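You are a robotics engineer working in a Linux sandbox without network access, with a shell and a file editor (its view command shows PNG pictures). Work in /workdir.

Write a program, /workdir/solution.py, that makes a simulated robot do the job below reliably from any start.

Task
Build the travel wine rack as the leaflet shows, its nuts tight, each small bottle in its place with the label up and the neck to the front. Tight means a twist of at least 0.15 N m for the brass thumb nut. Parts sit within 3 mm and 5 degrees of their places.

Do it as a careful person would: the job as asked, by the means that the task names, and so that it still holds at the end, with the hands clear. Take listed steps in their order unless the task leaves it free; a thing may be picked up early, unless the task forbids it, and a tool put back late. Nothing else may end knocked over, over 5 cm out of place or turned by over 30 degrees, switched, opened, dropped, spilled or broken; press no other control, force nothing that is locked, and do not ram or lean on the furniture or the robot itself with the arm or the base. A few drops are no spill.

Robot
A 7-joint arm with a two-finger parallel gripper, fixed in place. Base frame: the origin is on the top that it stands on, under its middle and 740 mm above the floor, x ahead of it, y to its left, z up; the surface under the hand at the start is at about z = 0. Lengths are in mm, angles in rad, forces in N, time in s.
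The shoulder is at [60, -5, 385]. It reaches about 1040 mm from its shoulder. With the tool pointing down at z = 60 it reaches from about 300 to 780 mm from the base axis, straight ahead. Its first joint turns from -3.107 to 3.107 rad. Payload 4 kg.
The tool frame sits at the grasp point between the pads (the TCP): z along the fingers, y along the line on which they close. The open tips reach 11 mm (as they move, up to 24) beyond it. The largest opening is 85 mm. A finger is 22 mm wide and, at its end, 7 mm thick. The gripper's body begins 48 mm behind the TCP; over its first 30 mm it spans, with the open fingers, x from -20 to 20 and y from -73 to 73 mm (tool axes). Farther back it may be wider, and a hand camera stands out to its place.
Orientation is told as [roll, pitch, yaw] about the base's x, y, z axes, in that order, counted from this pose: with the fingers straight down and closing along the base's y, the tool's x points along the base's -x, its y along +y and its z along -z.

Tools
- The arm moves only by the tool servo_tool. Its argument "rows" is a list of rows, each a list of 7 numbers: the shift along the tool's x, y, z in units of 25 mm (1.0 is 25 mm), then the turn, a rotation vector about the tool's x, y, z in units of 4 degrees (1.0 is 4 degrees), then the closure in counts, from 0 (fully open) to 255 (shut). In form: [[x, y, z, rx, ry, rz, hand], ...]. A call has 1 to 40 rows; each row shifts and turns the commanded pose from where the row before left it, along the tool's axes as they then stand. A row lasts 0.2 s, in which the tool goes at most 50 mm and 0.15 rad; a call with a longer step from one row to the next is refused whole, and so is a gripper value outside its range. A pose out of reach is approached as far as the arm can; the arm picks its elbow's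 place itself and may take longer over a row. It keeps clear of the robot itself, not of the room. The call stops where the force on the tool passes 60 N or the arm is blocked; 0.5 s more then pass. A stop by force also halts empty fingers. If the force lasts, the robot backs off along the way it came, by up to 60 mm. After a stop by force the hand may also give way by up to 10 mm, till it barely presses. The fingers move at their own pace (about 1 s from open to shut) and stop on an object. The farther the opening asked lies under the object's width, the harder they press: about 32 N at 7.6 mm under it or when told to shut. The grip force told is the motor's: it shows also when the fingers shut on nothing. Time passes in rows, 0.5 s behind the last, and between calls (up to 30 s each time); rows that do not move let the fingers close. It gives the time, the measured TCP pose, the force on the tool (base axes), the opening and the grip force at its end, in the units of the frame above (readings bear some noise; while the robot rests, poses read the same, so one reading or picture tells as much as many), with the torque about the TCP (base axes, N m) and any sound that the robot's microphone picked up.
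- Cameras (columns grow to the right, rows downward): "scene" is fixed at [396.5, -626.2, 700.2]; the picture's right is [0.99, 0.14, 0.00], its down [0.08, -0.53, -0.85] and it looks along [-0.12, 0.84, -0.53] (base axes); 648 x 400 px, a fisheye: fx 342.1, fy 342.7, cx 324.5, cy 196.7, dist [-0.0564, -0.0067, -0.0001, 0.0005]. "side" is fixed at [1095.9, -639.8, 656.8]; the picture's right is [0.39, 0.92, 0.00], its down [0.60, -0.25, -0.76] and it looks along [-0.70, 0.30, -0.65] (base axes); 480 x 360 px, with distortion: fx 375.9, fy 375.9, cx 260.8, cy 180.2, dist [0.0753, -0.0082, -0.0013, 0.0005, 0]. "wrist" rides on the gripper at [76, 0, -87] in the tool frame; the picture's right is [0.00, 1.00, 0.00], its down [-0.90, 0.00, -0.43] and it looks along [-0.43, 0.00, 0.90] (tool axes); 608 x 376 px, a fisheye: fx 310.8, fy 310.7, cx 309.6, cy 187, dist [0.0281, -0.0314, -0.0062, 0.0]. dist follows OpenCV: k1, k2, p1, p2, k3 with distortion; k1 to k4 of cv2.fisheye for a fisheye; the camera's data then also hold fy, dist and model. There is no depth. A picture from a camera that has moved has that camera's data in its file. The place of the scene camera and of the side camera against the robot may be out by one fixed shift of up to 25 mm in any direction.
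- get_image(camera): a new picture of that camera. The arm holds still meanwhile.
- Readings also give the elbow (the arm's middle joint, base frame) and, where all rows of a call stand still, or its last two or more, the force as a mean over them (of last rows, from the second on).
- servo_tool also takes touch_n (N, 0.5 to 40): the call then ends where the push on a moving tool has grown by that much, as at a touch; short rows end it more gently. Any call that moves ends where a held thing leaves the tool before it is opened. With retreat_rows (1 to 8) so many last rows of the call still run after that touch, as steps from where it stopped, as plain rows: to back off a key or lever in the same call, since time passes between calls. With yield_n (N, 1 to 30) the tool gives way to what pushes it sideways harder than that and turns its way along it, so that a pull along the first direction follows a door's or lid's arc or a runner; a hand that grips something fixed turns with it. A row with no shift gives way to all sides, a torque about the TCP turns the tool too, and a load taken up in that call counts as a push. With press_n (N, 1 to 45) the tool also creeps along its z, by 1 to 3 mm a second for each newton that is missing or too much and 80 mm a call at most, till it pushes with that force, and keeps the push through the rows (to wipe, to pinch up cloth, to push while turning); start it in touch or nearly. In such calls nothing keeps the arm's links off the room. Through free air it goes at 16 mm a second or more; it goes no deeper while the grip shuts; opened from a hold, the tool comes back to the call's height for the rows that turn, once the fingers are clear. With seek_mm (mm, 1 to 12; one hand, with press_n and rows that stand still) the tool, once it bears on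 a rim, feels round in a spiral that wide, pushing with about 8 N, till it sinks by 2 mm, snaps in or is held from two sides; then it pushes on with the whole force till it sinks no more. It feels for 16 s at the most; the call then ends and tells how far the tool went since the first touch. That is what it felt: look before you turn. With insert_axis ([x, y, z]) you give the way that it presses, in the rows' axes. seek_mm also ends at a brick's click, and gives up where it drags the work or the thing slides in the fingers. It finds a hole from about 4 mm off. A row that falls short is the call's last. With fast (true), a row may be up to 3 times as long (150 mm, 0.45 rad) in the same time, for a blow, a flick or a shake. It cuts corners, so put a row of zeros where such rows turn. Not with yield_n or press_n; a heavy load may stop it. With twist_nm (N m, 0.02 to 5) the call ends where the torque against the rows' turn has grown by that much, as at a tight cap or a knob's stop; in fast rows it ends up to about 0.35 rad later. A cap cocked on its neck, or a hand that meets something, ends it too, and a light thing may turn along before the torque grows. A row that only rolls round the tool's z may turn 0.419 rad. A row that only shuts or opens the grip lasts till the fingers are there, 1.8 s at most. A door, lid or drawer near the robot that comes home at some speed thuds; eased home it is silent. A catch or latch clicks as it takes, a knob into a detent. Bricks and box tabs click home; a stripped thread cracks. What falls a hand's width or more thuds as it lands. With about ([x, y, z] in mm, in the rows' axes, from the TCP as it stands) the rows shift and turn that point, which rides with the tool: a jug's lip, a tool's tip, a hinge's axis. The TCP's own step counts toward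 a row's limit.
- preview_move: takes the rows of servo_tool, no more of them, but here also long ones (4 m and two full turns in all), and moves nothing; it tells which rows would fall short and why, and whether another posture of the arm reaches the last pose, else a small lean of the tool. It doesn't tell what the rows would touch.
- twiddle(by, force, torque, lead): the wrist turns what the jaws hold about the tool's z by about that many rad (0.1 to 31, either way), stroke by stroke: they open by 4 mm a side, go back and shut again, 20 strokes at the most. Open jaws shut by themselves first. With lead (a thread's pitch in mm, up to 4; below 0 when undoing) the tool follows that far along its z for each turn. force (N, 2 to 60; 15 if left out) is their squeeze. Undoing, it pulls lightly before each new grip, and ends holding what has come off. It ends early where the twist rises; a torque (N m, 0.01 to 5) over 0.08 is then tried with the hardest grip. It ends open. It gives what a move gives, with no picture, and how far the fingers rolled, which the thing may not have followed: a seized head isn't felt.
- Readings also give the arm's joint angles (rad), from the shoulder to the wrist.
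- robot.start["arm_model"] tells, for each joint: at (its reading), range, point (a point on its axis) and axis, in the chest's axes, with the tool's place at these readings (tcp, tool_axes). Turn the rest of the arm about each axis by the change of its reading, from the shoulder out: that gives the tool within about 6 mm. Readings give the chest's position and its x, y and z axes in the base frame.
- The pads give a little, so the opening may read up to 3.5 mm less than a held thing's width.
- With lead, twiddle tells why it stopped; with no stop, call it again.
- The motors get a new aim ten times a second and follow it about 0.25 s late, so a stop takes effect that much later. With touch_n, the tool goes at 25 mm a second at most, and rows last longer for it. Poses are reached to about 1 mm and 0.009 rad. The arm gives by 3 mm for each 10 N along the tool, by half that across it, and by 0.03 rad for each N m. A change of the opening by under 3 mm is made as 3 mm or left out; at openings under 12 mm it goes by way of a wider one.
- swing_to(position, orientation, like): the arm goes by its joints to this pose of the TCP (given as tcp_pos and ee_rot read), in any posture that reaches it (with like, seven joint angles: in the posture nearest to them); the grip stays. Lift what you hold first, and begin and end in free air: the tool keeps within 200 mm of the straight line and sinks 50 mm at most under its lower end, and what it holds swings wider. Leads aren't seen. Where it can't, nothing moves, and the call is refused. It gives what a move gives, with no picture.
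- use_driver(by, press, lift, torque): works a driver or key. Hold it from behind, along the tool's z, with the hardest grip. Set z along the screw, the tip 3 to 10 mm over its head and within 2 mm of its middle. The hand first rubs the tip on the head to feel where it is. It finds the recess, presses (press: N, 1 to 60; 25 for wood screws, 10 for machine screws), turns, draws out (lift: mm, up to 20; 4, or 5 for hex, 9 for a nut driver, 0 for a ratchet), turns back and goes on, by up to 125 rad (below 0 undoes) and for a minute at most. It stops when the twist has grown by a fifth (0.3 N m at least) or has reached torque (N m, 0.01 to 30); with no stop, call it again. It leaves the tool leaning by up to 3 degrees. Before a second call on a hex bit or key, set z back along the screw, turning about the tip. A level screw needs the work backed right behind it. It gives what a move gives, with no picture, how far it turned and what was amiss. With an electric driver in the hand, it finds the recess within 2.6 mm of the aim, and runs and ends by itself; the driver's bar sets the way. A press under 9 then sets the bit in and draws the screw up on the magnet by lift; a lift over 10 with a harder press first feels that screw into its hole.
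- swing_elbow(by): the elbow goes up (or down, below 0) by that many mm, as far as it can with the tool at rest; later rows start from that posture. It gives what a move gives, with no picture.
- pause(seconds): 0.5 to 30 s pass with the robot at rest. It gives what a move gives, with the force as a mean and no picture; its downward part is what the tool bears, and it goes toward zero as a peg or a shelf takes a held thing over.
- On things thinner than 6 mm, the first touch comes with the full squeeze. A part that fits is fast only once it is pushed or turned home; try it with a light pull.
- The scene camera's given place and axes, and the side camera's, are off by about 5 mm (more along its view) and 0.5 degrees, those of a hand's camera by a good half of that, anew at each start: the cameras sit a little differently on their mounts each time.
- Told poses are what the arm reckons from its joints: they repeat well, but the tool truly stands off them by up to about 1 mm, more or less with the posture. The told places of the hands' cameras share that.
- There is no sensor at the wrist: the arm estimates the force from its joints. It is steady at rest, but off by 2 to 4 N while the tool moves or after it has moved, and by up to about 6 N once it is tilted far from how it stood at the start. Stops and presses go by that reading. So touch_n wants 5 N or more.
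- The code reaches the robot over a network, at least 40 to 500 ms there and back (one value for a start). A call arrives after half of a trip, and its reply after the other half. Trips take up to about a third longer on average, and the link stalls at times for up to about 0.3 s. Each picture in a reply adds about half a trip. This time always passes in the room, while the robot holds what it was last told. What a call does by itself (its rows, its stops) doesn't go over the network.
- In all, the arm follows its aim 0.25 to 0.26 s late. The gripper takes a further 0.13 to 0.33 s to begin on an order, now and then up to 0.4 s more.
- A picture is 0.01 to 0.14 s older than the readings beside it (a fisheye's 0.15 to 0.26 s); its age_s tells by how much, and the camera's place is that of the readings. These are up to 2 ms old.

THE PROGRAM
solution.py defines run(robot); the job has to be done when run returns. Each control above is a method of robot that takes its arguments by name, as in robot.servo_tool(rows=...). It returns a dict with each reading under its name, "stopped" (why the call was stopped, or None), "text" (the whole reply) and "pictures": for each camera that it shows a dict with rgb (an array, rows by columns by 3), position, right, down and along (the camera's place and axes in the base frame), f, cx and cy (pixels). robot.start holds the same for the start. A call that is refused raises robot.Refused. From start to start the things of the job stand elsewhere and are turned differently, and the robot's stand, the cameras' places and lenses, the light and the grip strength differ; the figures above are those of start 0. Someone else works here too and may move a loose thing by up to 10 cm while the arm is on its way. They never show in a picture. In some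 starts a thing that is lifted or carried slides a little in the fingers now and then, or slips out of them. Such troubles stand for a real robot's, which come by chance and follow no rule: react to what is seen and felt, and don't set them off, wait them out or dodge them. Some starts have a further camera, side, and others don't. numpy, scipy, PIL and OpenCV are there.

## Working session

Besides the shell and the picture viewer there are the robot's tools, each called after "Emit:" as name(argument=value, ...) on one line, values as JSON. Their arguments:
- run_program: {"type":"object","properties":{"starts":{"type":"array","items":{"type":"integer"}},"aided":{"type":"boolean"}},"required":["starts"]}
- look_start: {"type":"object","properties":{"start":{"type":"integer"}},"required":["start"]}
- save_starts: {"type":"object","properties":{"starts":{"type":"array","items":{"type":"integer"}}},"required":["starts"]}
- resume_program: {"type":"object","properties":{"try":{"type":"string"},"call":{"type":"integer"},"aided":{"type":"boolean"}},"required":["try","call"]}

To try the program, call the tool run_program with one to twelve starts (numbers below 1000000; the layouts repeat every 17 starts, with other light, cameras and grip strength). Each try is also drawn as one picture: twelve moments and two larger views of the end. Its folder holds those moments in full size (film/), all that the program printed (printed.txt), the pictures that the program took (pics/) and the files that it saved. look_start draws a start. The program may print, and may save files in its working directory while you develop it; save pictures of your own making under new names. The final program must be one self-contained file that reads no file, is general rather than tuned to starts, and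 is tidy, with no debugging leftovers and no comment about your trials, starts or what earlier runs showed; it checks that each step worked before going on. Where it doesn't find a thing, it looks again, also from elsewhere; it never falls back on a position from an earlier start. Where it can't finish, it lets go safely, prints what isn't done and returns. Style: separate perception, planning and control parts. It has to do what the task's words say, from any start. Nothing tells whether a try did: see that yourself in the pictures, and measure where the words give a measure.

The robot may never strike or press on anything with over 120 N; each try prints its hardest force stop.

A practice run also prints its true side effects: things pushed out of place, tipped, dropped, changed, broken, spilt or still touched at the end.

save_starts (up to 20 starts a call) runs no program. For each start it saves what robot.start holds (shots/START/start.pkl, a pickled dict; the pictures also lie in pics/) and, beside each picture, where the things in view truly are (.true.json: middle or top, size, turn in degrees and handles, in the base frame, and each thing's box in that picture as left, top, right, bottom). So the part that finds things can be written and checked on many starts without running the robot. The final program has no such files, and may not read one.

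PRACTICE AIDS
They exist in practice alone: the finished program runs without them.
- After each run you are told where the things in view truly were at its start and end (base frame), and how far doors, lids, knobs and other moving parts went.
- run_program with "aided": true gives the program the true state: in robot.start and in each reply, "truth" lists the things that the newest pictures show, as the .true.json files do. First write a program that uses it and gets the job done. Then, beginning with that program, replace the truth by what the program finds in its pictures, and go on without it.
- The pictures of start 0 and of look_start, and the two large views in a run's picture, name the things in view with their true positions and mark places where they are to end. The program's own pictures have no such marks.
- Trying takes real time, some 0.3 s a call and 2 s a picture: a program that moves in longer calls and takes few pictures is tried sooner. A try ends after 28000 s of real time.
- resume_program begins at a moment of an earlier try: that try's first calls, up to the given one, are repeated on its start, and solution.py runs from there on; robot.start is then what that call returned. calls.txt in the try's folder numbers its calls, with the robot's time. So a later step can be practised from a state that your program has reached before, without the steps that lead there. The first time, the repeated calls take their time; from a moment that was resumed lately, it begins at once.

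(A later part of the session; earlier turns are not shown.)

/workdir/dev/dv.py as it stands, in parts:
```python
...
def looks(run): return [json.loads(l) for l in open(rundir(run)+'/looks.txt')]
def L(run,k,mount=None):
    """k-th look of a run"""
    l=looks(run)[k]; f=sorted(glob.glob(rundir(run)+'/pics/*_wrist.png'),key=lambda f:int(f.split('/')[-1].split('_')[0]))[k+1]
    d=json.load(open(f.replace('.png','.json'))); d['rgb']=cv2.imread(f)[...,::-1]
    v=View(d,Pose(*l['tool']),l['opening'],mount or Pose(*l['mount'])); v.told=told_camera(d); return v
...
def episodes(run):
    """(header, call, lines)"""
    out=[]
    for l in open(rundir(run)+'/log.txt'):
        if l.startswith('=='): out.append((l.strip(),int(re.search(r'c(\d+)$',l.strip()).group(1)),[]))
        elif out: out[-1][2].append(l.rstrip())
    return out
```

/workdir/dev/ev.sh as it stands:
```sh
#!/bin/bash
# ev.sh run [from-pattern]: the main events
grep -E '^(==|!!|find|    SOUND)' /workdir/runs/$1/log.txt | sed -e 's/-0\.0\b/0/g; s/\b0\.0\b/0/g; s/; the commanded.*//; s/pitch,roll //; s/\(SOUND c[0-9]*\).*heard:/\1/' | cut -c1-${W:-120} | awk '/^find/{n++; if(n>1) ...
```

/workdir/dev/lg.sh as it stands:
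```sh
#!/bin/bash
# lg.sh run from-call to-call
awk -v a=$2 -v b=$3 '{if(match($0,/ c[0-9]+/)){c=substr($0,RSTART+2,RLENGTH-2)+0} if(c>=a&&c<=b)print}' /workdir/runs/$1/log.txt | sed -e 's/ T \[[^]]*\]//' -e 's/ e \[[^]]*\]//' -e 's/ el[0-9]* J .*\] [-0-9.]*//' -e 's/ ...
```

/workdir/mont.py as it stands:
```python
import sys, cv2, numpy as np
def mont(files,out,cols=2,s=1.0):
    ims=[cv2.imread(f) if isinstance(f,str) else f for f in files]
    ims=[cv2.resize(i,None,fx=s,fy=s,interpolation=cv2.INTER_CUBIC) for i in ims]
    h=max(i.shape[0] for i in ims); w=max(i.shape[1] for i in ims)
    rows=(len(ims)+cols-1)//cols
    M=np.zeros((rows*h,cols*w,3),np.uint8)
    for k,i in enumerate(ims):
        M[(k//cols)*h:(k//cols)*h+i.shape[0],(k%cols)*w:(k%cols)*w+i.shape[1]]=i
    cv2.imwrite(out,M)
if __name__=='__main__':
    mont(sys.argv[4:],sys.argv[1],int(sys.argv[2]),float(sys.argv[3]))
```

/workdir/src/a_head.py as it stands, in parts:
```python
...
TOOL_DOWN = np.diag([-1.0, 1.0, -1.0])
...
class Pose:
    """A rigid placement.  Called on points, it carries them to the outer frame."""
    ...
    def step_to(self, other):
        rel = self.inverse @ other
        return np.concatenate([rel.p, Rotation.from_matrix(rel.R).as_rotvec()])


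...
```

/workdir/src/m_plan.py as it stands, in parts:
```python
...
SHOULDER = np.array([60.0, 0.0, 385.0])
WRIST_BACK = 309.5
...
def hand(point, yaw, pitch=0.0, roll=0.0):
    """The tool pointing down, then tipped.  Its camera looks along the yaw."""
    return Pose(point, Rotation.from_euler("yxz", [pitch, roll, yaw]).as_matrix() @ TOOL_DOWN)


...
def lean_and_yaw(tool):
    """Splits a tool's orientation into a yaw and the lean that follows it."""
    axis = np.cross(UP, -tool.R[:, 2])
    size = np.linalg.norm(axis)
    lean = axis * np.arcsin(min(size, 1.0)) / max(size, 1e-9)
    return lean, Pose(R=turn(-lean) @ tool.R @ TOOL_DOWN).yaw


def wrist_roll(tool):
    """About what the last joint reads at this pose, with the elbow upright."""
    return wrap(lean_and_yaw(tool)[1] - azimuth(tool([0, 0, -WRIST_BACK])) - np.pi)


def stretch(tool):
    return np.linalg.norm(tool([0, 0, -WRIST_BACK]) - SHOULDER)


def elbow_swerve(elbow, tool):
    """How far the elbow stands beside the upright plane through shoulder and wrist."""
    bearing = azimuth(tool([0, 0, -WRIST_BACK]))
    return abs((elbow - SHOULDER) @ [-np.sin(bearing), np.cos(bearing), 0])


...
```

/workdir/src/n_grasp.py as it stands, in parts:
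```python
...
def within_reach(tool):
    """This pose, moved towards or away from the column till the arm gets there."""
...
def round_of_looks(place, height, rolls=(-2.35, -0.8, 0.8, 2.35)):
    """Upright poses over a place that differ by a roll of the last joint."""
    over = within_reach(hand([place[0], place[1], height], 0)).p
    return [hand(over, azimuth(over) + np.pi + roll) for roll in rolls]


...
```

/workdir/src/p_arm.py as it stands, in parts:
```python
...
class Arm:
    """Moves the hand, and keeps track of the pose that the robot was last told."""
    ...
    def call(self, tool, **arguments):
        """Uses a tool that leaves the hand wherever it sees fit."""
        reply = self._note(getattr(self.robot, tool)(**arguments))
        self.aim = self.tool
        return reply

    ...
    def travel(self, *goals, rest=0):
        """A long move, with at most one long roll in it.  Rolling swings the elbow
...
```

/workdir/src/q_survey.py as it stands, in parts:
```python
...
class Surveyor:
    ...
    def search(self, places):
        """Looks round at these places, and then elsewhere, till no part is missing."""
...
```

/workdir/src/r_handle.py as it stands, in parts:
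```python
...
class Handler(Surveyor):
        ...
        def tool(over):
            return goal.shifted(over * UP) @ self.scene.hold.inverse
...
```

```bash
cd /workdir; cat dev/slide.py; export OMP_NUM_THREADS=1; python3 dev/slide.py 20 | cut -c1-150 | head -50; W=150 dev/lg.sh 020_start130 396 403 | tail -14; W=150 dev/lg.sh 020_start131 312 320 | tail -12;  tail -8 runs/020_start131/log.txt | cut -c1-150
```

```text
import sys,glob,re,numpy as np
np.set_printoptions(precision=1,suppress=True,linewidth=170)
for f in sorted(glob.glob('runs/%s_*/log.txt'%sys.argv[1])):
    for l in open(f):
        if l.startswith('== TAKE'): n=0
        m=re.search(r'L(\d+) HELD (.*?) \[(.*?)\] q([\d.]+)',l)
        if m:
            n+=1; v=np.array([float(x) for x in m.group(3).split()])
            if np.abs(v[:3]).max()>2.2 or np.abs(v[3:]).max()>2.2 or float(m.group(4))<.55: print(f[13:18],m.group(1),n,m.group(2),v,m.group(4))
L144 HELD red bottle [0.2 -0.1 -0.1 0 -0.1 0] q0.74 body0.8 cap0.6 collar0.2 heel0.8 label00.9 label10.9
L144  base [0 0.1 -0.3 0 0 0] q0.96 rod0.9 slab1.0 tip0.8
>to c402 t824 [253.3 -211.2 71.5] F [0.9 1.5 -2.0] w 49.3 g32 r 22: touch
z 66.1
!! MISHAP c402 the red bottle met something on its way down
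L145 HELD red bottle [0 0.1 -5.3 0 0.5 -0.1] q0.86 body0.8 cap0.8 collar0.6 heel0.9 label01.0 label11.0
grip0 c312 t617 [759.0 -253.1 35.9] F [0.7 1.5 -0.3] w 49.2 g31 
L95 HELD purple bottle [-0.8 0.7 0.6 0 0.5 -0.1] q0.74 body1.0 cap0.4 collar0.0 heel0.3 label01.0 label10.9
L96 HELD purple bottle [-1.1 0 0.6 0 0.6 0] q0.70 body0.5 cap0.3 collar0.0 heel0.8 label01.0 label11.0
>to c319 t632 [73.7 -288.9 41.1] F [1.0 1.0 -3.1] w 49.2 g32 r 12: touch
z 37.0
!! MISHAP c319 the purple bottle met something on its way down
L97 HELD purple bottle [0.8 0.3 -5.1 0 0 -0.1] q0.72 body0.8 cap0.5 collar0.4 heel0.4 label00.9 label10.9
find [-0.7 -272.7 29.5] missing [('rail', None)]
== TAKE purple bottle [759.0 -272.5 29.5 -0.0 0.0 -89.9] to [58.9 336.4 30.5 0.1 0.1 -9.6] pitch,roll [-6.0 3.0] c415
    > c416 t834 [463.2 -408.5 299.8] e [-269.8 -176.8 -0.2 1.8 1.3 4.2] F [0.9 0.7 0.2] T [0.07 0.03 -0.01] w 54.8 g0 el199 J [2.10 -3.06] 2.42 
    swing_elbow  c417 t836 [463.2 -408.4 300.1] e [0.0 0.0 0.0 0.0 0.0 0.0] F [0.4 1.1 0.1] T [-0.01 0.07 -0.10] w 54.8 g0 el208 J [1.98 -3.06] 2.42 
    > c418 t836 [463.0 -408.5 299.7] e [-288.9 -170.3 134.9 1.8 1.4 4.1] F [0.2 1.1 0.2] T [-0.01 0.03 -0.10] w 54.8 g0 el208 J [1.98 -3.06] 2.42 
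    grip55 c418 t836 [463.0 -408.5 299.7] e [-288.9 -170.3 134.9 1.8 1.4 4.1] F [0.2 1.1 0.2] T [-0.01 0.03 -0.10] w 54.8 g0 el208 J [1.98 -3.06] 2.42
    > c419 t838 [459.7 -405.7 339.1] e [-290.1 -171.6 134.6 1.8 1.4 4.7] F [0.8 0.9 -0.9] T [-0.21 0.04 0.01] w 54.8 g0 el194 J [2.09 -3.06] 2.43 
    > c420 t839 [459.7 -405.6 338.8] e [-273.0 -177.3 38.8 1.8 1.4 4.7] F [0.8 0.9 -0.8] T [-0.21 0.04 0.01] w 54.8 g0 el195 J [2.09 -3.06] 2.43 
```

```bash
cd /workdir; grep -v '^  L' runs/020_start131/log.txt | tail -22 | head -16 | sed -e 's/ F \[[^]]*\]//; s/ T \[[^]]*\]//' | cut -c1-150; grep -B4 -A3 'blocked' runs/020_start133/log.txt | sed -e 's/ T \[[^]]*\]//' | cut -c1-230 | head -12; grep -B14 'sticks' runs/020_start133/log.txt | sed -e 's/ T \[[^]]*\]//; s/ el[0-9]* J .*\] [-0-9.]*//' | cut -c1-130; tail -3 runs/020_start131/calls.txt | cut -c1-200
```

```text
      z 31.1
    grip55 c325 t651 [758.4 -253.4 38.4] e [-0.1 0.7 3.2 0.5 -0.2 -0.3] w 54.8 g0 el46 J [-0.53 1.71] 1.88 
find [759.5 -273.4 30.2] missing [('rail', None), ('rail', None)]
    swing_elbow  c343 t688 [678.4 -275.4 258.0] e [0.0 0.0 0.0 0.0 0.0 0.0] w 84.8 g0 el40 J [-0.36 0.70] 0.81 
find [679.6 -274.0 15.6] missing [('rail', None), ('rail', None)]
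find [759.0 -270.3 29.5] missing [('rail', None), ('rail', None)]
    swing_elbow  c366 t731 [619.4 -276.6 299.6] e [0.0 0.0 0.0 0.0 0.0 0.0] w 84.8 g0 el53 J [-0.38 -0.65] -0.50 
    swing_elbow  c369 t736 [620.0 -276.1 300.4] e [0.0 0.0 0.0 0.0 0.0 0.0] w 84.8 g0 el44 J [-0.31 0.38] 0.50 
    swing_elbow  c372 t742 [620.1 -276.4 300.1] e [0.0 0.0 0.0 0.0 0.0 0.0] w 84.8 g0 el18 J [-0.10 1.56] 1.60 
find [619.8 -276.3 5.0] missing [('rail', None), ('rail', None)]
    swing_elbow  c386 t768 [427.0 -287.2 299.8] e [0.0 0.0 0.0 0.0 0.0 0.0] w 84.8 g0 el25 J [0.24 -1.48] -1.59 
find [426.8 -286.6 21.9] missing [('rail', None)]
    swing_elbow  c389 t775 [426.2 -286.1 299.5] e [0.0 0.0 0.0 0.0 0.0 0.0] w 84.8 g0 el28 J [0.26 -2.58] -2.70 
find [199.7 -275.1 9.9] missing [('rail', None)]
find [-0.7 -272.7 29.5] missing [('rail', None)]
== TAKE purple bottle [759.0 -272.5 29.5 -0.0 0.0 -89.9] to [58.9 336.4 30.5 0.1 0.1 -9.6] pitch,roll [-6.0 3.0] c415
      z 98.2
    grip26 c576 t1132 [411.3 -212.4 127.5] e [0.1 0.0 -0.1 0.5 0.1 0.1] F [0.5 -0.3 -0.5] w 26.4 g0 el218 J [1.02 -2.31] -1.13 
== INSPECT c577
    swing_elbow  c578 t1139 [407.2 -196.5 152.9] e [0.0 0.0 0.0 0.0 0.0 0.0] F [0.6 -0.5 0.5] w 26.4 g0 el133 J [0.71 -0.29] -1.18 
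    > c579 t1141 [404.6 -196.9 260.7] e [0.0 0.0 0.0 0.0 0.0 0.0] F [0.8 -0.9 0.8] w 26.4 g0 el210 J [1.41 -0.35] -1.19 r 5: the arm was blocked (forearm on something outside)
!! MISHAP c579 stopped in row 5: the arm was blocked (forearm on something outside); the commanded pose is now the measured one
== INSPECT c579
    swing_elbow  c580 t1146 [404.9 -196.7 260.3] e [0.0 0.0 0.0 0.0 0.0 0.0] F [0.3 -0.1 0.9] w 26.4 g0 el12 J [0.17 -2.05] -1.19 
    swing_elbow  c588 t1163 [453.5 -214.0 300.3] e [0.0 0.0 0.0 0.0 0.0 0.0] F [0.9 -0.1 0.9] w 85.2 g0 el60 J [-0.43 0.60] 0.80 
      z 127.0
  L32 HELD rail [0.3 0.1 -0.3 -0.0 -0.2 0.0] q0.78 lip0.6 top0.8
    >to c116 t239 [492.3 -204.2 150.8] e [0.0 0.0 0.0 0.0 0.0 0.0] F [-0.2 0.3 -0.2] w 15.9 g25 r 4: touch
      z 123.4
  L33 HELD rail [-0.3 -0.1 0.7 0.0 -0.4 -0.0] q0.87 lip0.8 top0.9
  L33  base [0.0 -0.0 -0.1 0.0 0.0 -0.0] q0.98 rod0.8 slab1.0
    >to c121 t246 [491.9 -205.3 166.2] e [-0.4 -0.8 -0.4 0.0 -0.1 0.0] F [0.8 -0.7 -0.9] w 15.9 g26 
      z 139.5
    land2 c124 t252 [492.2 -204.6 167.1] e [-0.1 -0.1 0.5 0.0 -0.1 0.0] F [0.1 0.7 -1.0] w 15.9 g26 
    >to c125 t254 [492.0 -204.1 154.2] e [-0.3 0.4 -0.4 0.0 0.1 -0.0] F [-2.1 1.2 0.9] w 15.9 g26 
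      z 127.5
  L34 HELD rail [0.6 -0.0 -0.2 -0.0 -0.7 -0.0] q0.84 lip0.6 top0.9
    >to c128 t258 [492.3 -204.2 150.6] e [0.0 0.0 0.0 0.0 0.0 0.0] F [-0.8 1.3 -0.2] w 15.9 g26 r 4: touch
      z 123.7
!! MISHAP c129 the rail sticks on the rods
418 836.4 s servo_tool
419 838.2 s servo_tool
420 839.0 s servo_tool
```

```bash
cd /workdir; awk '{if(match($0,/ c[0-9]+/)){c=substr($0,RSTART+2,RLENGTH-2)+0} if(c>=548&&c<=578)print}' runs/020_start133/log.txt | grep -v '^  L' | sed -e 's/ F \[[^]]*\]//; s/ T \[[^]]*\]//; s/ e \[[^]]*\]//' | grep -v '^      z' | cut -c1-130; echo; grep -h -E '^    ' runs/020*/log.txt | grep -o ' el[0-9]*' | tr -d ' el' | sort -n | awk '{a[NR]=$1} END{print NR, a[int(NR*.5)], a[int(NR*.9)], a[int(NR*.99)], a[NR]}'; grep -c -E '^    > ' runs/020*/log.txt | tr '\n' ' '; grep -E '^    .* el(1[2-9][0-9]|2[0-9][0-9])' runs/020*/log.txt | cut -d: -f1 | uniq -c
```

```text
    swing_elbow  c548 t1082 [676.9 -438.4 245.4] w 26.4 g0 el54 J [-0.33 0.68] 0.63 
    >to c554 t1092 [767.8 -464.0 33.6] w 26.4 g0 el35 J [-0.37 0.88] 0.71 
    land2 c557 t1098 [767.4 -463.9 34.8] w 26.4 g0 el36 J [-0.37 0.88] 0.71 
    grip0 c559 t1100 [767.4 -464.0 34.7] w 15.9 g26 el36 J [-0.37 0.88] 0.71 
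    swing_elbow  c563 t1110 [412.2 -212.5 243.1] w 15.9 g26 el38 J [0.35 -2.04] -1.13 
    >to c567 t1116 [410.8 -212.1 169.4] w 15.9 g26 el161 J [0.88 -2.51] -1.14 
    land2 c570 t1123 [411.3 -212.5 169.5] w 15.9 g26 el158 J [0.87 -2.48] -1.13 
    >to c571 t1124 [411.2 -212.7 157.3] w 15.9 g26 el185 J [0.95 -2.39] -1.13 
    >to c574 t1129 [411.0 -212.2 132.8] w 15.9 g26 el215 J [1.01 -2.32] -1.13 
    >to c575 t1131 [411.2 -212.4 127.6] w 15.9 g26 el221 J [1.02 -2.31] -1.14 r 5: touch
    grip26 c576 t1132 [411.3 -212.4 127.5] w 26.4 g0 el218 J [1.02 -2.31] -1.13 
== INSPECT c577
    swing_elbow  c578 t1139 [407.2 -196.5 152.9] w 26.4 g0 el133 J [0.71 -0.29] -1.18 

2537 33 142 208 280
runs/020_start120/log.txt:0 runs/020_start122/log.txt:0 runs/020_start123/log.txt:0 runs/020_start126/log.txt:0 runs/020_start127/log.txt:1 runs/020_start130/log.txt:2 runs/020_start131/log.txt:4 runs/020_start132/log.txt:0 runs/020_start133/log.txt:1 runs/020_start134/log.txt:0 runs/020_start135/log.txt:1 runs/020_start146/log.txt:1      35 runs/020_start120/log.txt
     30 runs/020_start122/log.txt
     28 runs/020_start123/log.txt
     33 runs/020_start126/log.txt
     13 runs/020_start127/log.txt
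     20 runs/020_start130/log.txt
     10 runs/020_start131/log.txt
     64 runs/020_start132/log.txt
     56 runs/020_start133/log.txt
     27 runs/020_start135/log.txt
```

```bash
cd /workdir; W=140 dev/lg.sh 020_start133 72 135 | grep -v -E '^(land|L[0-9]+ +base)' | head -48;  W=140 dev/ev.sh 020_start133 | head -6
```

```text
== TAKE rail [99.4 -460.5 5.0 0 0 171.4] to [0 40.0 16.0 0 0 180.0] pitch,roll [0 0] c73
L25  rail [-0.3 -0.1 0.1 0 0 -0.1] q1.00 end1.0 hole1.0 lip1.0 top1.0
L26  rail [-0.2 0 0.3 0 0 0.1] q0.96 end1.0 hole1.0 lip0.8 top1.0
>to c81 t182 [100.9 -460.3 31.6] F [0.1 0.5 0.2] w 26.1 g0 
L27  rail [0.5 -0.1 -0.1 0 0 0] q0.97 lip1.0 top0.9
grip0 c85 t188 [99.7 -460.4 31.7] F [0.8 -0.8 1.2] w 15.9 g26 
L28 HELD rail [0.4 0.3 -0.6 0 -0.2 0] q0.94 lip1.0 top0.9
L29 HELD rail [0.4 -0.1 -0.5 0 -0.3 -0.1] q0.83 lip0.7 top0.8
>to c93 t200 [491.6 -204.3 168.7] F [-0.3 0.7 -0.7] w 15.9 g25 
z 141.3
>to c98 t210 [491.6 -204.6 155.5] F [-0.4 1.4 1.8] w 15.9 g26 
z 128.1
L30 HELD rail [0.2 0.1 0 0 -0.2 0.1] q0.84 lip0.6 top0.9
>to c101 t214 [491.9 -204.5 151.2] F [0 0.7 1.9] w 15.9 g26 r 4: touch
z 123.8
L31 HELD rail [0 0 0.3 0 -0.3 0] q0.81 lip0.6 top0.9
>to c106 t221 [492.3 -205.0 166.6] F [-0.6 0.1 0.5] w 15.9 g26 
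z 139.5
>to c113 t235 [491.6 -204.3 154.1] F [-0.5 2.6 0.8] w 15.9 g26 
z 127.0
L32 HELD rail [0.3 0.1 -0.3 0 -0.2 0] q0.78 lip0.6 top0.8
>to c116 t239 [492.3 -204.2 150.8] F [-0.2 0.3 -0.2] w 15.9 g25 r 4: touch
z 123.4
L33 HELD rail [-0.3 -0.1 0.7 0 -0.4 0] q0.87 lip0.8 top0.9
>to c121 t246 [491.9 -205.3 166.2] F [0.8 -0.7 -0.9] w 15.9 g26 
z 139.5
>to c125 t254 [492.0 -204.1 154.2] F [-2.1 1.2 0.9] w 15.9 g26 
z 127.5
L34 HELD rail [0.6 0 -0.2 0 -0.7 0] q0.84 lip0.6 top0.9
>to c128 t258 [492.3 -204.2 150.6] F [-0.8 1.3 -0.2] w 15.9 g26 r 4: touch
z 123.7
!! MISHAP c129 the rail sticks on the rods
L35 HELD rail [-0.3 -0.1 0.8 0 0.1 0] q0.94 lip0.9 top0.9
>to c134 t275 [100.2 -460.4 31.0] F [-0.6 -0.1 0.7] w 15.9 g26 r 32: touch
z 4.9
grip26 c135 t276 [100.0 -459.4 30.7] F [0.7 0.3 0.9] w 26.4 g0 
== TAKE rail [99.4 -460.5 5.0 0 0 171.4] to [0 40.0 16.0 0 0 180.0] [0 0] c73
!! MISHAP c129 the rail sticks on the rods
find [99.4 -460.3 5.3] missing []
== TAKE rail [99.6 -459.6 5.0 0 0 171.6] to [0 40.0 16.0 0 0 180.0] [0 0] c147
== TAKE rail [107.6 -406.8 5.0 0 0 171.4] to [0 -40.0 16.0 0 0 180.0] [0 0] c197
== INSPECT c231
```

```bash
cd /workdir; ls runs/020_start133/film; python3 mont.py v/m.png 2 0.9 runs/020_start133/film/05* runs/020_start133/film/06* shots/14/pics/000_scene.png $(ls shots/14/pics/000_side.png 2>/dev/null)
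```

```text
00_0s.png
01_83s.png
02_145s.png
03_296s.png
04_562s.png
05_771s.png
06_1060s.png
07_1334s.png
08_1940s.png
09_2911s.png
10_3244s.png
11_3748s.png
```

View /workdir/v/m.png

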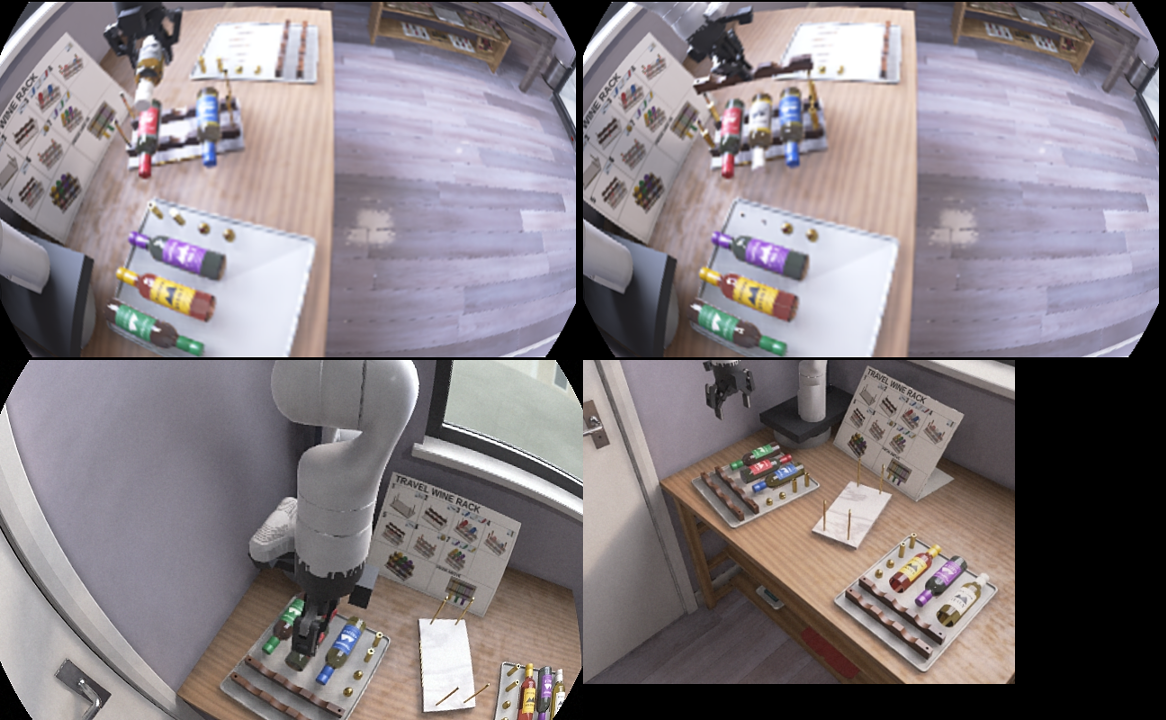

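```bash
cd /workdir; cat b.sh; cat > dev/e18.py <<'E'


def posture(tool):
    wrist = tool([0, 0, -WRIST_BACK]) - SHOULDER
    d = np.linalg.norm(wrist); u, f = 420.8, 314.4
    lift = np.arccos(wrist[2] / d) - np.arccos((d*d + u*u - f*f) / (2*d*u))
    fold = np.pi - np.arccos((u*u + f*f - d*d) / (2*u*f))
    return [-np.arctan2(wrist[1], wrist[0]), lift, 0, fold, 0, np.pi - lift - fold, wrist_roll(tool)]
def run(robot):
    import time
    np.set_printoptions(precision=2,suppress=True,linewidth=200)
    a=Arm(robot)
    def sw(goal):
        t=a.reply['t']; t0=time.time()
        try:
            r=a.call('swing_to',position=goal.p.tolist(),orientation=Rotation.from_matrix(goal.R@TOOL_DOWN).as_euler('xyz').tolist(),like=[float(x) for x in posture(goal)])
        except robot.Refused as e:
            print('REF',e); return
        print('dt %.1f real %.1f'%(r['t']-t,time.time()-t0),'err',goal.step_to(a.tool)*[1,1,1,57,57,57],'dJ',np.array(a.joints)-posture(goal),'sw %.0f'%elbow_swerve(r['elbow'],a.tool),r['stopped'])
        return r
    for p in round_of_looks([450,-200],300): r=sw(p)
    print(r['text'])
    sw(round_of_looks([100,-460],245)[0]); sw(round_of_looks([700,-300],245)[3]); sw(round_of_looks([330,-100],245)[1])
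    sw(within_reach(hand([780,-460,245],2.6,0.5))); sw(within_reach(hand([780,-460,245],2.6,-0.5))); sw(hand([410,-212,245],1.0,0.52)); sw(hand([410,-212,245],1.0,-0.52))
    sw(round_of_looks([450,-200],300)[0])
    def tv(goal):
        t=a.reply['t']; t0=time.time(); a.travel(goal,rest=6); print('travel dt %.1f real %.1f'%(a.reply['t']-t,time.time()-t0),'sw %.0f'%elbow_swerve(a.reply['elbow'],a.tool))
    for p in round_of_looks([450,-200],300)[1:]: tv(p)
    tv(round_of_looks([100,-460],245)[0]); tv(round_of_looks([700,-300],245)[3])
E
./b.sh dev/e18.py
```

```text
#!/bin/bash
cd /workdir; cat src/[a-z]_*.py "$@" > solution.py; python3 -m py_compile solution.py
```

Emit:
run_program(starts=[0], aided=true)

```text
start 0: the program ran to its end; ended at 101 s after 25 calls; force stops 0; side effects: none; picture: runs/021_start0/film.png
truly, at the start (base frame, mm): marble rack base middle [358.0, -259.0, 68.0], turned -151.0 degrees; small green-labelled bottle middle [-63.0, -290.0, 30.0], turned -179.0 degrees; small red-labelled bottle middle [11.0, -285.0, 30.0], turned 1.0 degrees; small blue-labelled bottle middle [85.0, -288.0, 30.0], turned -179.0 degrees; walnut rail middle [41.0, -424.0, 20.0], turned 1.0 degrees; brass spacer middle [151.0, -216.0, 31.0], turned 1.0 degrees; walnut rail middle [41.0, -478.0, 20.0], turned 1.0 degrees; brass spacer middle [151.0, -266.0, 31.0], turned 1.0 degrees; small white-labelled bottle middle [783.0, -270.0, 30.0], turned 0.0 degrees; small purple-labelled bottle middle [709.0, -274.0, 30.0], turned 180.0 degrees; small yellow-labelled bottle middle [635.0, -270.0, 30.0], turned 0.0 degrees; walnut rail middle [681.0, -409.0, 20.0], turned 0.0 degrees; brass spacer middle [569.0, -202.0, 31.0],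 turned 0.0 degrees; walnut rail middle [681.0, -463.0, 20.0], turned 0.0 degrees; brass spacer middle [569.0, -252.0, 31.0], turned 0.0 degrees; brass thumb nut middle [152.0, -316.0, 16.0], turned 1.0 degrees
truly, at the end (base frame, mm): marble rack base middle [358.0, -259.0, 68.0], turned -151.0 degrees; small green-labelled bottle middle [-63.0, -290.0, 30.0], turned -179.0 degrees; small red-labelled bottle middle [11.0, -285.0, 30.0], turned 1.0 degrees; small blue-labelled bottle middle [85.0, -288.0, 30.0], turned -179.0 degrees; walnut rail middle [41.0, -424.0, 20.0], turned 1.0 degrees; brass spacer middle [151.0, -216.0, 31.0], turned 1.0 degrees; walnut rail middle [41.0, -478.0, 20.0], turned 1.0 degrees; brass spacer middle [151.0, -266.0, 31.0], turned 1.0 degrees; small white-labelled bottle middle [783.0, -270.0, 30.0], turned 0.0 degrees; small purple-labelled bottle middle [709.0, -274.0, 30.0], turned 180.0 degrees; small yellow-labelled bottle middle [635.0, -270.0, 30.0], turned 0.0 degrees; walnut rail middle [681.0, -409.0, 20.0], turned 0.0 degrees; brass spacer middle [569.0, -202.0, 31.0], turned 0.0 degrees; walnut rail middle [681.0, -463.0, 20.0], turned 0.0 degrees; brass spacer middle [569.0, -252.0, 31.0], turned 0.0 degrees; brass thumb nut middle [152.0, -316.0, 16.0], turned 1.0 degrees
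dt 1.9 real 0.8 err [ 0.03 -0.09  0.6  -0.23 -0.17 -0.13] dJ [-0.53  0.04  0.61  0.02 -0.29  0.04  0.29] sw 71 None
dt 5.1 real 2.3 err [ 0.18 -0.26  0.2  -0.17 -0.    0.1 ] dJ [-0.58  0.03  0.52  0.01 -0.24  0.03  0.23] sw 59 None
dt 5.4 real 2.4 err [ 0.32  0.    0.5  -0.23 -0.17  0.26] dJ [-0.58  0.03  0.52  0.01 -0.24  0.03  0.23] sw 59 None
dt 5.2 real 2.3 err [-0.16  0.16 -0.2  -0.23  0.   -0.08] dJ [-0.56  0.03  0.55  0.02 -0.26  0.03  0.26] sw 63 None
t: 17.6
tcp_pos: [450.2, -200.1, 300.2]
ee_rot: [0.004, 0.0, -1.264]
contact_force: [1.2, 0.8, -0.6]
wrist_torque: [-0.06, 0.23, 0.18]
gripper_width: 85.3
grip_force: 0.2
joint angles: [-0.091, 0.44, 0.553, 1.714, -0.262, 1.059, 2.609]
elbow: [241.0, -22.9, 764.0]
chest position: [-0.0, -0.0, 384.9]
chest axes: [[1.0, 0.0, 0.0], [0.0, 1.0, 0.0], [0.0, 0.0, 1.0]]
REF it found no way there; nothing moved
dt 4.1 real 1.8 err [-0.19  0.39  0.   -0.   -0.11 -0.17] dJ [-0.76  0.02  0.66  0.01 -0.61  0.05  0.14] sw 37 None
dt 9.8 real 4.1 err [-0.01 -0.22  0.1   0.11  0.11 -0.18] dJ [-0.35  0.    0.42  0.01 -0.13  0.    0.17] sw 26 None
dt 5.3 real 2.5 err [-0.19  0.41  0.13 -0.02  0.06  0.25] dJ [-1.01  0.03  0.75  0.02 -0.81 -0.43  0.19] sw 48 None
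dt 3.5 real 1.8 err [ 0.29  0.17 -0.05 -0.05  0.34 -0.1 ] dJ [-1.04 -0.    0.45  0.03 -0.36  0.51  0.12] sw 26 None
dt 7.2 real 3.0 err [ 0.27  0.03 -0.19 -0.   -0.11 -0.  ] dJ [-0.14  0.01  0.35  0.01  0.37  0.21 -0.17] sw 48 None
dt 5.7 real 2.6 err [ 0.06 -0.25  0.43 -0.14  0.11  0.25] dJ [-1.12  0.24  1.12  0.02 -1.05  0.77  0.84] sw 186 None
dt 5.6 real 2.5 err [-0.22 -0.28  0.1  -0.17  0.11  0.1 ] dJ [-0.53  0.04  0.61  0.01 -0.29  0.04  0.28] sw 70 None
travel dt 5.5 real 2.5 sw 8
travel dt 4.2 real 1.9 sw 55
travel dt 4.2 real 1.7 sw 113
travel dt 15.1 real 7.3 sw 53
travel dt 13.5 real 6.0 sw 23
```

```bash
cd /workdir; export OMP_NUM_THREADS=1; cat > /tmp/a.py <<'E'
exec(open('dev/dv.py').read())
def bend(tool):
    w=tool([0,0,-WRIST_BACK])-SHOULDER; d=np.linalg.norm(w); u,f=420.8,314.4
    dip=np.arcsin(w[2]/d)-np.arccos(np.clip((d*d+f*f-u*u)/(2*d*f),-1,1)); b=np.arctan2(w[1],w[0])
    return np.arccos(tool.R[:,2]@[np.cos(dip)*np.cos(b),np.cos(dip)*np.sin(b),np.sin(dip)])
for s in (120,122,123,126,130,132,133,135):
    lk=looks((20,s))
    for h,c,lines in episodes((20,s)):
        els=[(int(m.group(1)),l) for l in lines for m in [re.search(r' el(\d+)',l)] if m]
        if els and max(els)[0]>140:
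            e,l=max(els); ks=[int(m.group(1)) for x in lines for m in [re.match(r'  L(\d+)',x)] if m]
            p=np.array([float(x) for x in re.search(r'\[(.*?)\]',l).group(1).split()])
            near=[Pose(*lk[k]['tool']) for k in ks if np.linalg.norm(np.array(lk[k]['tool'][0])[:2]-p[:2])<60]
            t=Pose(p,near[-1].R) if near else None
            print(s,h[3:16],e,p,l.split()[0],re.search(r'J \[.*?\] \S+',l).group(0),'bend %.2f stretch %.0f lean %.2f'%(bend(t),stretch(t),np.linalg.norm(lean_and_yaw(t)[0])) if t else '')
E
python3 /tmp/a.py
```

```text
120 TIGHTEN [416. 180 [ 416.7 -350.1  155. ] land0 J [1.01 -2.84] 2.70 bend 0.76 stretch 507 lean 0.00
120 TIGHTEN [340. 199 [ 340.6 -328.7  154.8] twiddle J [1.08 -2.75] 2.63 bend 0.61 stretch 440 lean 0.00
120 TIGHTEN [484. 180 [ 483.6 -124.8  155.2] land1 J [1.00 -2.86] 2.60 bend 0.63 stretch 448 lean 0.00
120 TIGHTEN [407. 197 [ 408.2 -102.2  158.5] twiddle J [1.11 -2.86] 2.43 bend 0.48 stretch 372 lean 0.00
120 TAKE purple b 145 [  61.2 -290.8   38.9] land0 J [0.60 1.85] 2.79 bend 0.34 stretch 279 lean 0.28
122 TAKE rail [78 222 [ 451.5 -234.8  129.5] >to J [-0.95 2.04] 0.92 bend 0.50 stretch 334 lean 0.58
122 TIGHTEN [347. 209 [ 346.9 -242.7  157.3] land0 J [1.15 -2.84] 2.43 bend 0.50 stretch 384 lean 0.00
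122 TIGHTEN [341. 204 [ 341.3 -163.2  155.2] land0 J [1.16 -2.79] 2.39 bend 0.40 stretch 334 lean 0.00
122 TIGHTEN [582. 141 [ 582.2 -224.9  155.3] twiddle J [0.86 -2.81] 2.93 bend 0.90 stretch 573 lean 0.00
122 TIGHTEN [576. 155 [ 576.3 -145.1  156.1] twiddle J [0.90 -2.89] 2.76 bend 0.83 stretch 542 lean 0.00
123 TIGHTEN [463. 163 [464.7 169.  155.2] twiddle J [0.91 -2.90] 2.62 bend 0.63 stretch 446 lean 0.00
123 TIGHTEN [464. 166 [464.  169.2 156.4] twiddle J [0.93 -2.93] 2.59 bend 0.63 stretch 447 lean 0.00
123 TIGHTEN [463. 179 [464.4 169.5 154.4] land1 J [0.99 -2.95] 2.51 bend 0.62 stretch 445 lean 0.00
123 TIGHTEN [463. 171 [464.3 169.3 154.2] land0 J [0.95 -3.00] 2.49 bend 0.62 stretch 445 lean 0.00
123 TIGHTEN [463. 167 [464.  168.9 154.9] land0 J [0.93 -3.01] 2.49 bend 0.62 stretch 445 lean 0.00
123 TIGHTEN [463. 183 [464.4 168.8 154.6] land0 J [1.01 -3.01] 2.44 bend 0.63 stretch 446 lean 0.00
126 TIGHTEN [429. 174 [ 428.  -366.7  154.8] land1 J [0.99 -2.87] 2.72 bend 0.79 stretch 526 lean 0.00
126 TIGHTEN [366. 201 [ 364.7 -317.4  155. ] land0 J [1.09 -2.85] 2.56 bend 0.63 stretch 447 lean 0.00
126 TIGHTEN [574. 152 [ 574.2 -181.7  155.1] twiddle J [0.89 -2.85] 2.83 bend 0.85 stretch 551 lean 0.00
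126 TIGHTEN [511. 179 [ 511.1 -132.6  155.9] twiddle J [0.99 -2.90] 2.60 bend 0.69 stretch 476 lean 0.00
130 TIGHTEN [259. 193 [ 259.3 -136.   157.2] twiddle J [1.22 -2.85] 2.11 bend 0.24 stretch 254 lean 0.00
130 TIGHTEN [364. 192 [ 364.2 -361.6  157.7] twiddle J [1.06 -2.84] 2.63 bend 0.70 stretch 480 lean 0.00
130 TIGHTEN [421. 187 [ 421.8 -306.3  154.9] land1 J [1.03 -2.88] 2.62 bend 0.70 stretch 481 lean 0.00
132 TIGHTEN [399. 194 [ 399.8 -288.9  157.1] twiddle J [1.07 -2.81] 2.61 bend 0.65 stretch 454 lean 0.00
132 TIGHTEN [399. 194 [ 400.6 -289.2  156.2] twiddle J [1.06 -2.85] 2.59 bend 0.65 stretch 455 lean 0.00
132 TIGHTEN [399. 280 [ 399.4 -288.7  155.9] twiddle J [1.81 -2.93] 2.21 bend 0.64 stretch 453 lean 0.01
132 TIGHTEN [398. 193 [ 397.6 -298.6  155.7] twiddle J [1.06 -2.80] 2.64 bend 0.65 stretch 459 lean 0.00
132 TIGHTEN [398. 261 [ 398.  -299.1  154.9] land0 J [1.99 -3.06] 2.09 bend 0.65 stretch 459 lean 0.00
132 INSPECT c690 229 [ 374.3 -176.2  300.5] swing_elbow J [1.61 -3.06] 2.35 bend 0.95 stretch 425 lean 0.00
132 TIGHTEN [398. 244 [ 398.5 -296.6  155.3] twiddle J [1.33 -3.06] 2.23 bend 0.64 stretch 456 lean 0.00
132 TIGHTEN [319. 213 [ 317.8 -287.8  154.6] land0 J [1.16 -2.85] 2.42 bend 0.51 stretch 393 lean 0.00
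132 TIGHTEN [429. 255 [427.8 -65.6 154.9] land0 J [1.36 -3.06] 2.08 bend 0.49 stretch 381 lean 0.00
132 TIGHTEN [349. 188 [349.8 -55.2 156.3] twiddle J [1.12 -2.84] 2.30 bend 0.35 stretch 307 lean 0.01
133 TAKE rail [78 221 [ 411.2 -212.4  127.6] >to J [1.02 -2.31] -1.14 bend 0.53 stretch 309 lean 0.57
133 INSPECT c577 210 [ 404.6 -196.9  260.7] > J [1.41 -0.35] -1.19 
133 TIGHTEN [382. 200 [ 382.4 -111.6  154.8] land0 J [1.13 -2.93] 2.29 bend 0.43 stretch 351 lean 0.00
133 TIGHTEN [382. 210 [ 382.6 -111.7  154.6] land1 J [1.17 -3.02] 2.17 bend 0.43 stretch 351 lean 0.00
133 INSPECT c694 237 [ 453.6 -214.2  299.9] swing_elbow J [1.59 -3.06] 2.35 bend 1.04 stretch 501 lean 0.00
133 TIGHTEN [459. 187 [459.4 -90.1 157.7] twiddle J [1.04 -2.84] 2.55 bend 0.58 stretch 418 lean 0.00
133 TIGHTEN [459. 197 [460.1 -90.5 154.4] land1 J [1.08 -2.93] 2.43 bend 0.56 stretch 417 lean 0.01
133 TIGHTEN [459. 154 [459.1 -89.9 159. ] twiddle J [0.89 -2.18] -2.97 bend 0.58 stretch 417 lean 0.00
133 TIGHTEN [446. 173 [ 446.4 -339.   157.1] twiddle J [0.98 -2.77] 2.81 bend 0.79 stretch 521 lean 0.00
133 TIGHTEN [523. 152 [ 523.4 -317.5  156.5] twiddle J [0.91 -2.87] 2.83 bend 0.89 stretch 567 lean 0.00
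135 TIGHTEN [337. 202 [ 335.7 -133.6  157.7] land0 J [1.18 -2.85] 2.29 bend 0.38 stretch 318 lean 0.00
135 TIGHTEN [414. 195 [ 413.8 -113.1  156.2] twiddle J [1.09 -2.83] 2.48 bend 0.49 stretch 380 lean 0.00
135 TIGHTEN [398. 182 [ 397.7 -361.9  156.1] twiddle J [1.01 -2.78] 2.75 bend 0.75 stretch 503 lean 0.01
135 TIGHTEN [475. 164 [ 474.6 -340.7  156.2] land0 J [0.95 -2.88] 2.76 bend 0.84 stretch 543 lean 0.00
```

```bash
cd /workdir; awk '{if(match($0,/ c[0-9]+/)){c=substr($0,RSTART+2,RLENGTH-2)+0} if(c>=529&&c<=552)print}' runs/020_start135/log.txt | grep -v '^  L' | sed -e 's/ F \[[^]]*\]//; s/ T \[[^]]*\]//; s/ e \[[^]]*\]//' | cut -c1-130; grep -h twiddle runs/01[0-9]*/printed.txt | head -8 | cut -c1-200; ls runs | tr '\n' ' '
```

```text
== TIGHTEN [337.0 -133.9 133.4] lean 0.00 20 c529
    >to c535 t1142 [336.7 -134.0 160.2] w 31.1 g0 el9 J [0.11 0.15] 0.02 
    land4 c540 t1153 [336.2 -133.5 160.2] w 31.1 g0 el9 J [0.11 0.15] 0.02 
    twiddle 16.581 c542 t1217 [336.4 -133.5 157.0] w 31.8 g0 el201 J [1.17 -2.84] 2.29 
    land0 c543 t1219 [335.7 -133.6 157.7] w 31.8 g0 el202 J [1.18 -2.85] 2.29 
    twiddle 15.708 c544 t1291 [336.3 -134.2 154.6] w 31.8 g0 el200 J [1.16 -2.84] 2.28 
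    land1 c546 t1295 [336.3 -133.2 154.7] w 31.8 g0 el201 J [1.16 -2.85] 2.28 
    twiddle 5.411 c547 t1334 [337.6 -133.6 154.0] w 31.8 g0 el122 J [0.79 -1.59] -2.50 the twist at the wrist rose to the torque a
    land0 c548 t1336 [336.0 -134.1 154.6] w 31.8 g0 el125 J [0.81 -1.60] -2.50 
    twiddle 0.017 c549 t1349 [335.7 -134.1 154.4] w 31.8 g0 el125 J [0.81 -1.61] -2.51 the twist at the wrist rose to the torque a
    land0 c550 t1351 [335.7 -134.0 154.4] w 31.8 g0 el125 J [0.81 -1.61] -2.51 
!! MISHAP c552 a nut does not get tight
002_start1 003_start0 004_start0 005_start0 006_start0 007_start0 008_start0 009_start0 010_start0 011_start0 012_start21 012_start23 012_start25 012_start26 012_start27 012_start29 012_start30 012_start33 013_start37 013_start38 014_start38 015_start0 016_start102 016_start103 016_start104 016_start105 016_start106 016_start107 016_start108 016_start109 016_start110 016_start111 016_start112 016_start113 017_start38 018_start124 018_start129 019_start0 020_start120 020_start122 020_start123 020_start126 020_start127 020_start130 020_start131 020_start132 020_start133 020_start134 020_start135 020_start146 021_start0 
```

```bash
cd /workdir; export OMP_NUM_THREADS=1; cat > /tmp/a.py <<'E'
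exec(open('dev/dv.py').read())
mont([L((20,133),k).rgb[:,150:470,::-1].copy() for k in (28,29,30,31,32,33,34,35)],'v/m.png',4,1.25)
E
python3 /tmp/a.py;  W=140 dev/lg.sh 020_start133 160 196 | grep -v -E '^(land|L[0-9]+ +base)' | tail -22
```

```text
z 140.7
>to c173 t350 [492.2 -204.1 163.2] F [0.8 0.9 -0.6] w 15.9 g26 r 5: touch
z 134.6
L45 HELD rail [0.2 0.1 -0.2 0 -0.2 0] q0.85 lip0.7 top0.8
>to c177 t355 [492.8 -205.4 168.5] F [-0.1 -0.2 -0.8] w 15.9 g26 
z 139.7
>to c180 t361 [492.3 -203.6 156.9] F [-1.6 2.4 1.8] w 15.9 g26 
z 128.1
L46 HELD rail [0.1 0 0 0 0.1 0] q0.86 lip0.8 top0.9
>to c183 t365 [492.3 -204.3 151.9] F [0.4 0.3 -0.1] w 15.9 g26 r 4: touch
z 123.1
L47 HELD rail [0.4 -0.1 1.2 0 -0.6 -0.1] q0.83 lip0.6 top0.9
>to c188 t372 [492.5 -205.0 168.0] F [0.8 0.2 -0.2] w 15.9 g26 
z 140.4
>to c191 t377 [491.8 -204.4 156.2] F [1.5 0.3 -0.6] w 15.9 g26 
z 128.6
L48 HELD rail [0.3 0 -0.1 0 -0.4 0] q0.87 lip0.6 top0.9
>to c194 t385 [492.0 -204.0 47.6] F [-2.1 2.1 0.4] w 15.9 g26 
z 19.9
>to c195 t387 [492.1 -204.0 43.1] F [-0.2 0.9 0.5] w 15.9 g26 r 5: touch
z 15.4
grip26 c196 t389 [493.1 -205.1 42.8] F [0.9 -0.4 -1.2] w 26.4 g0 
```

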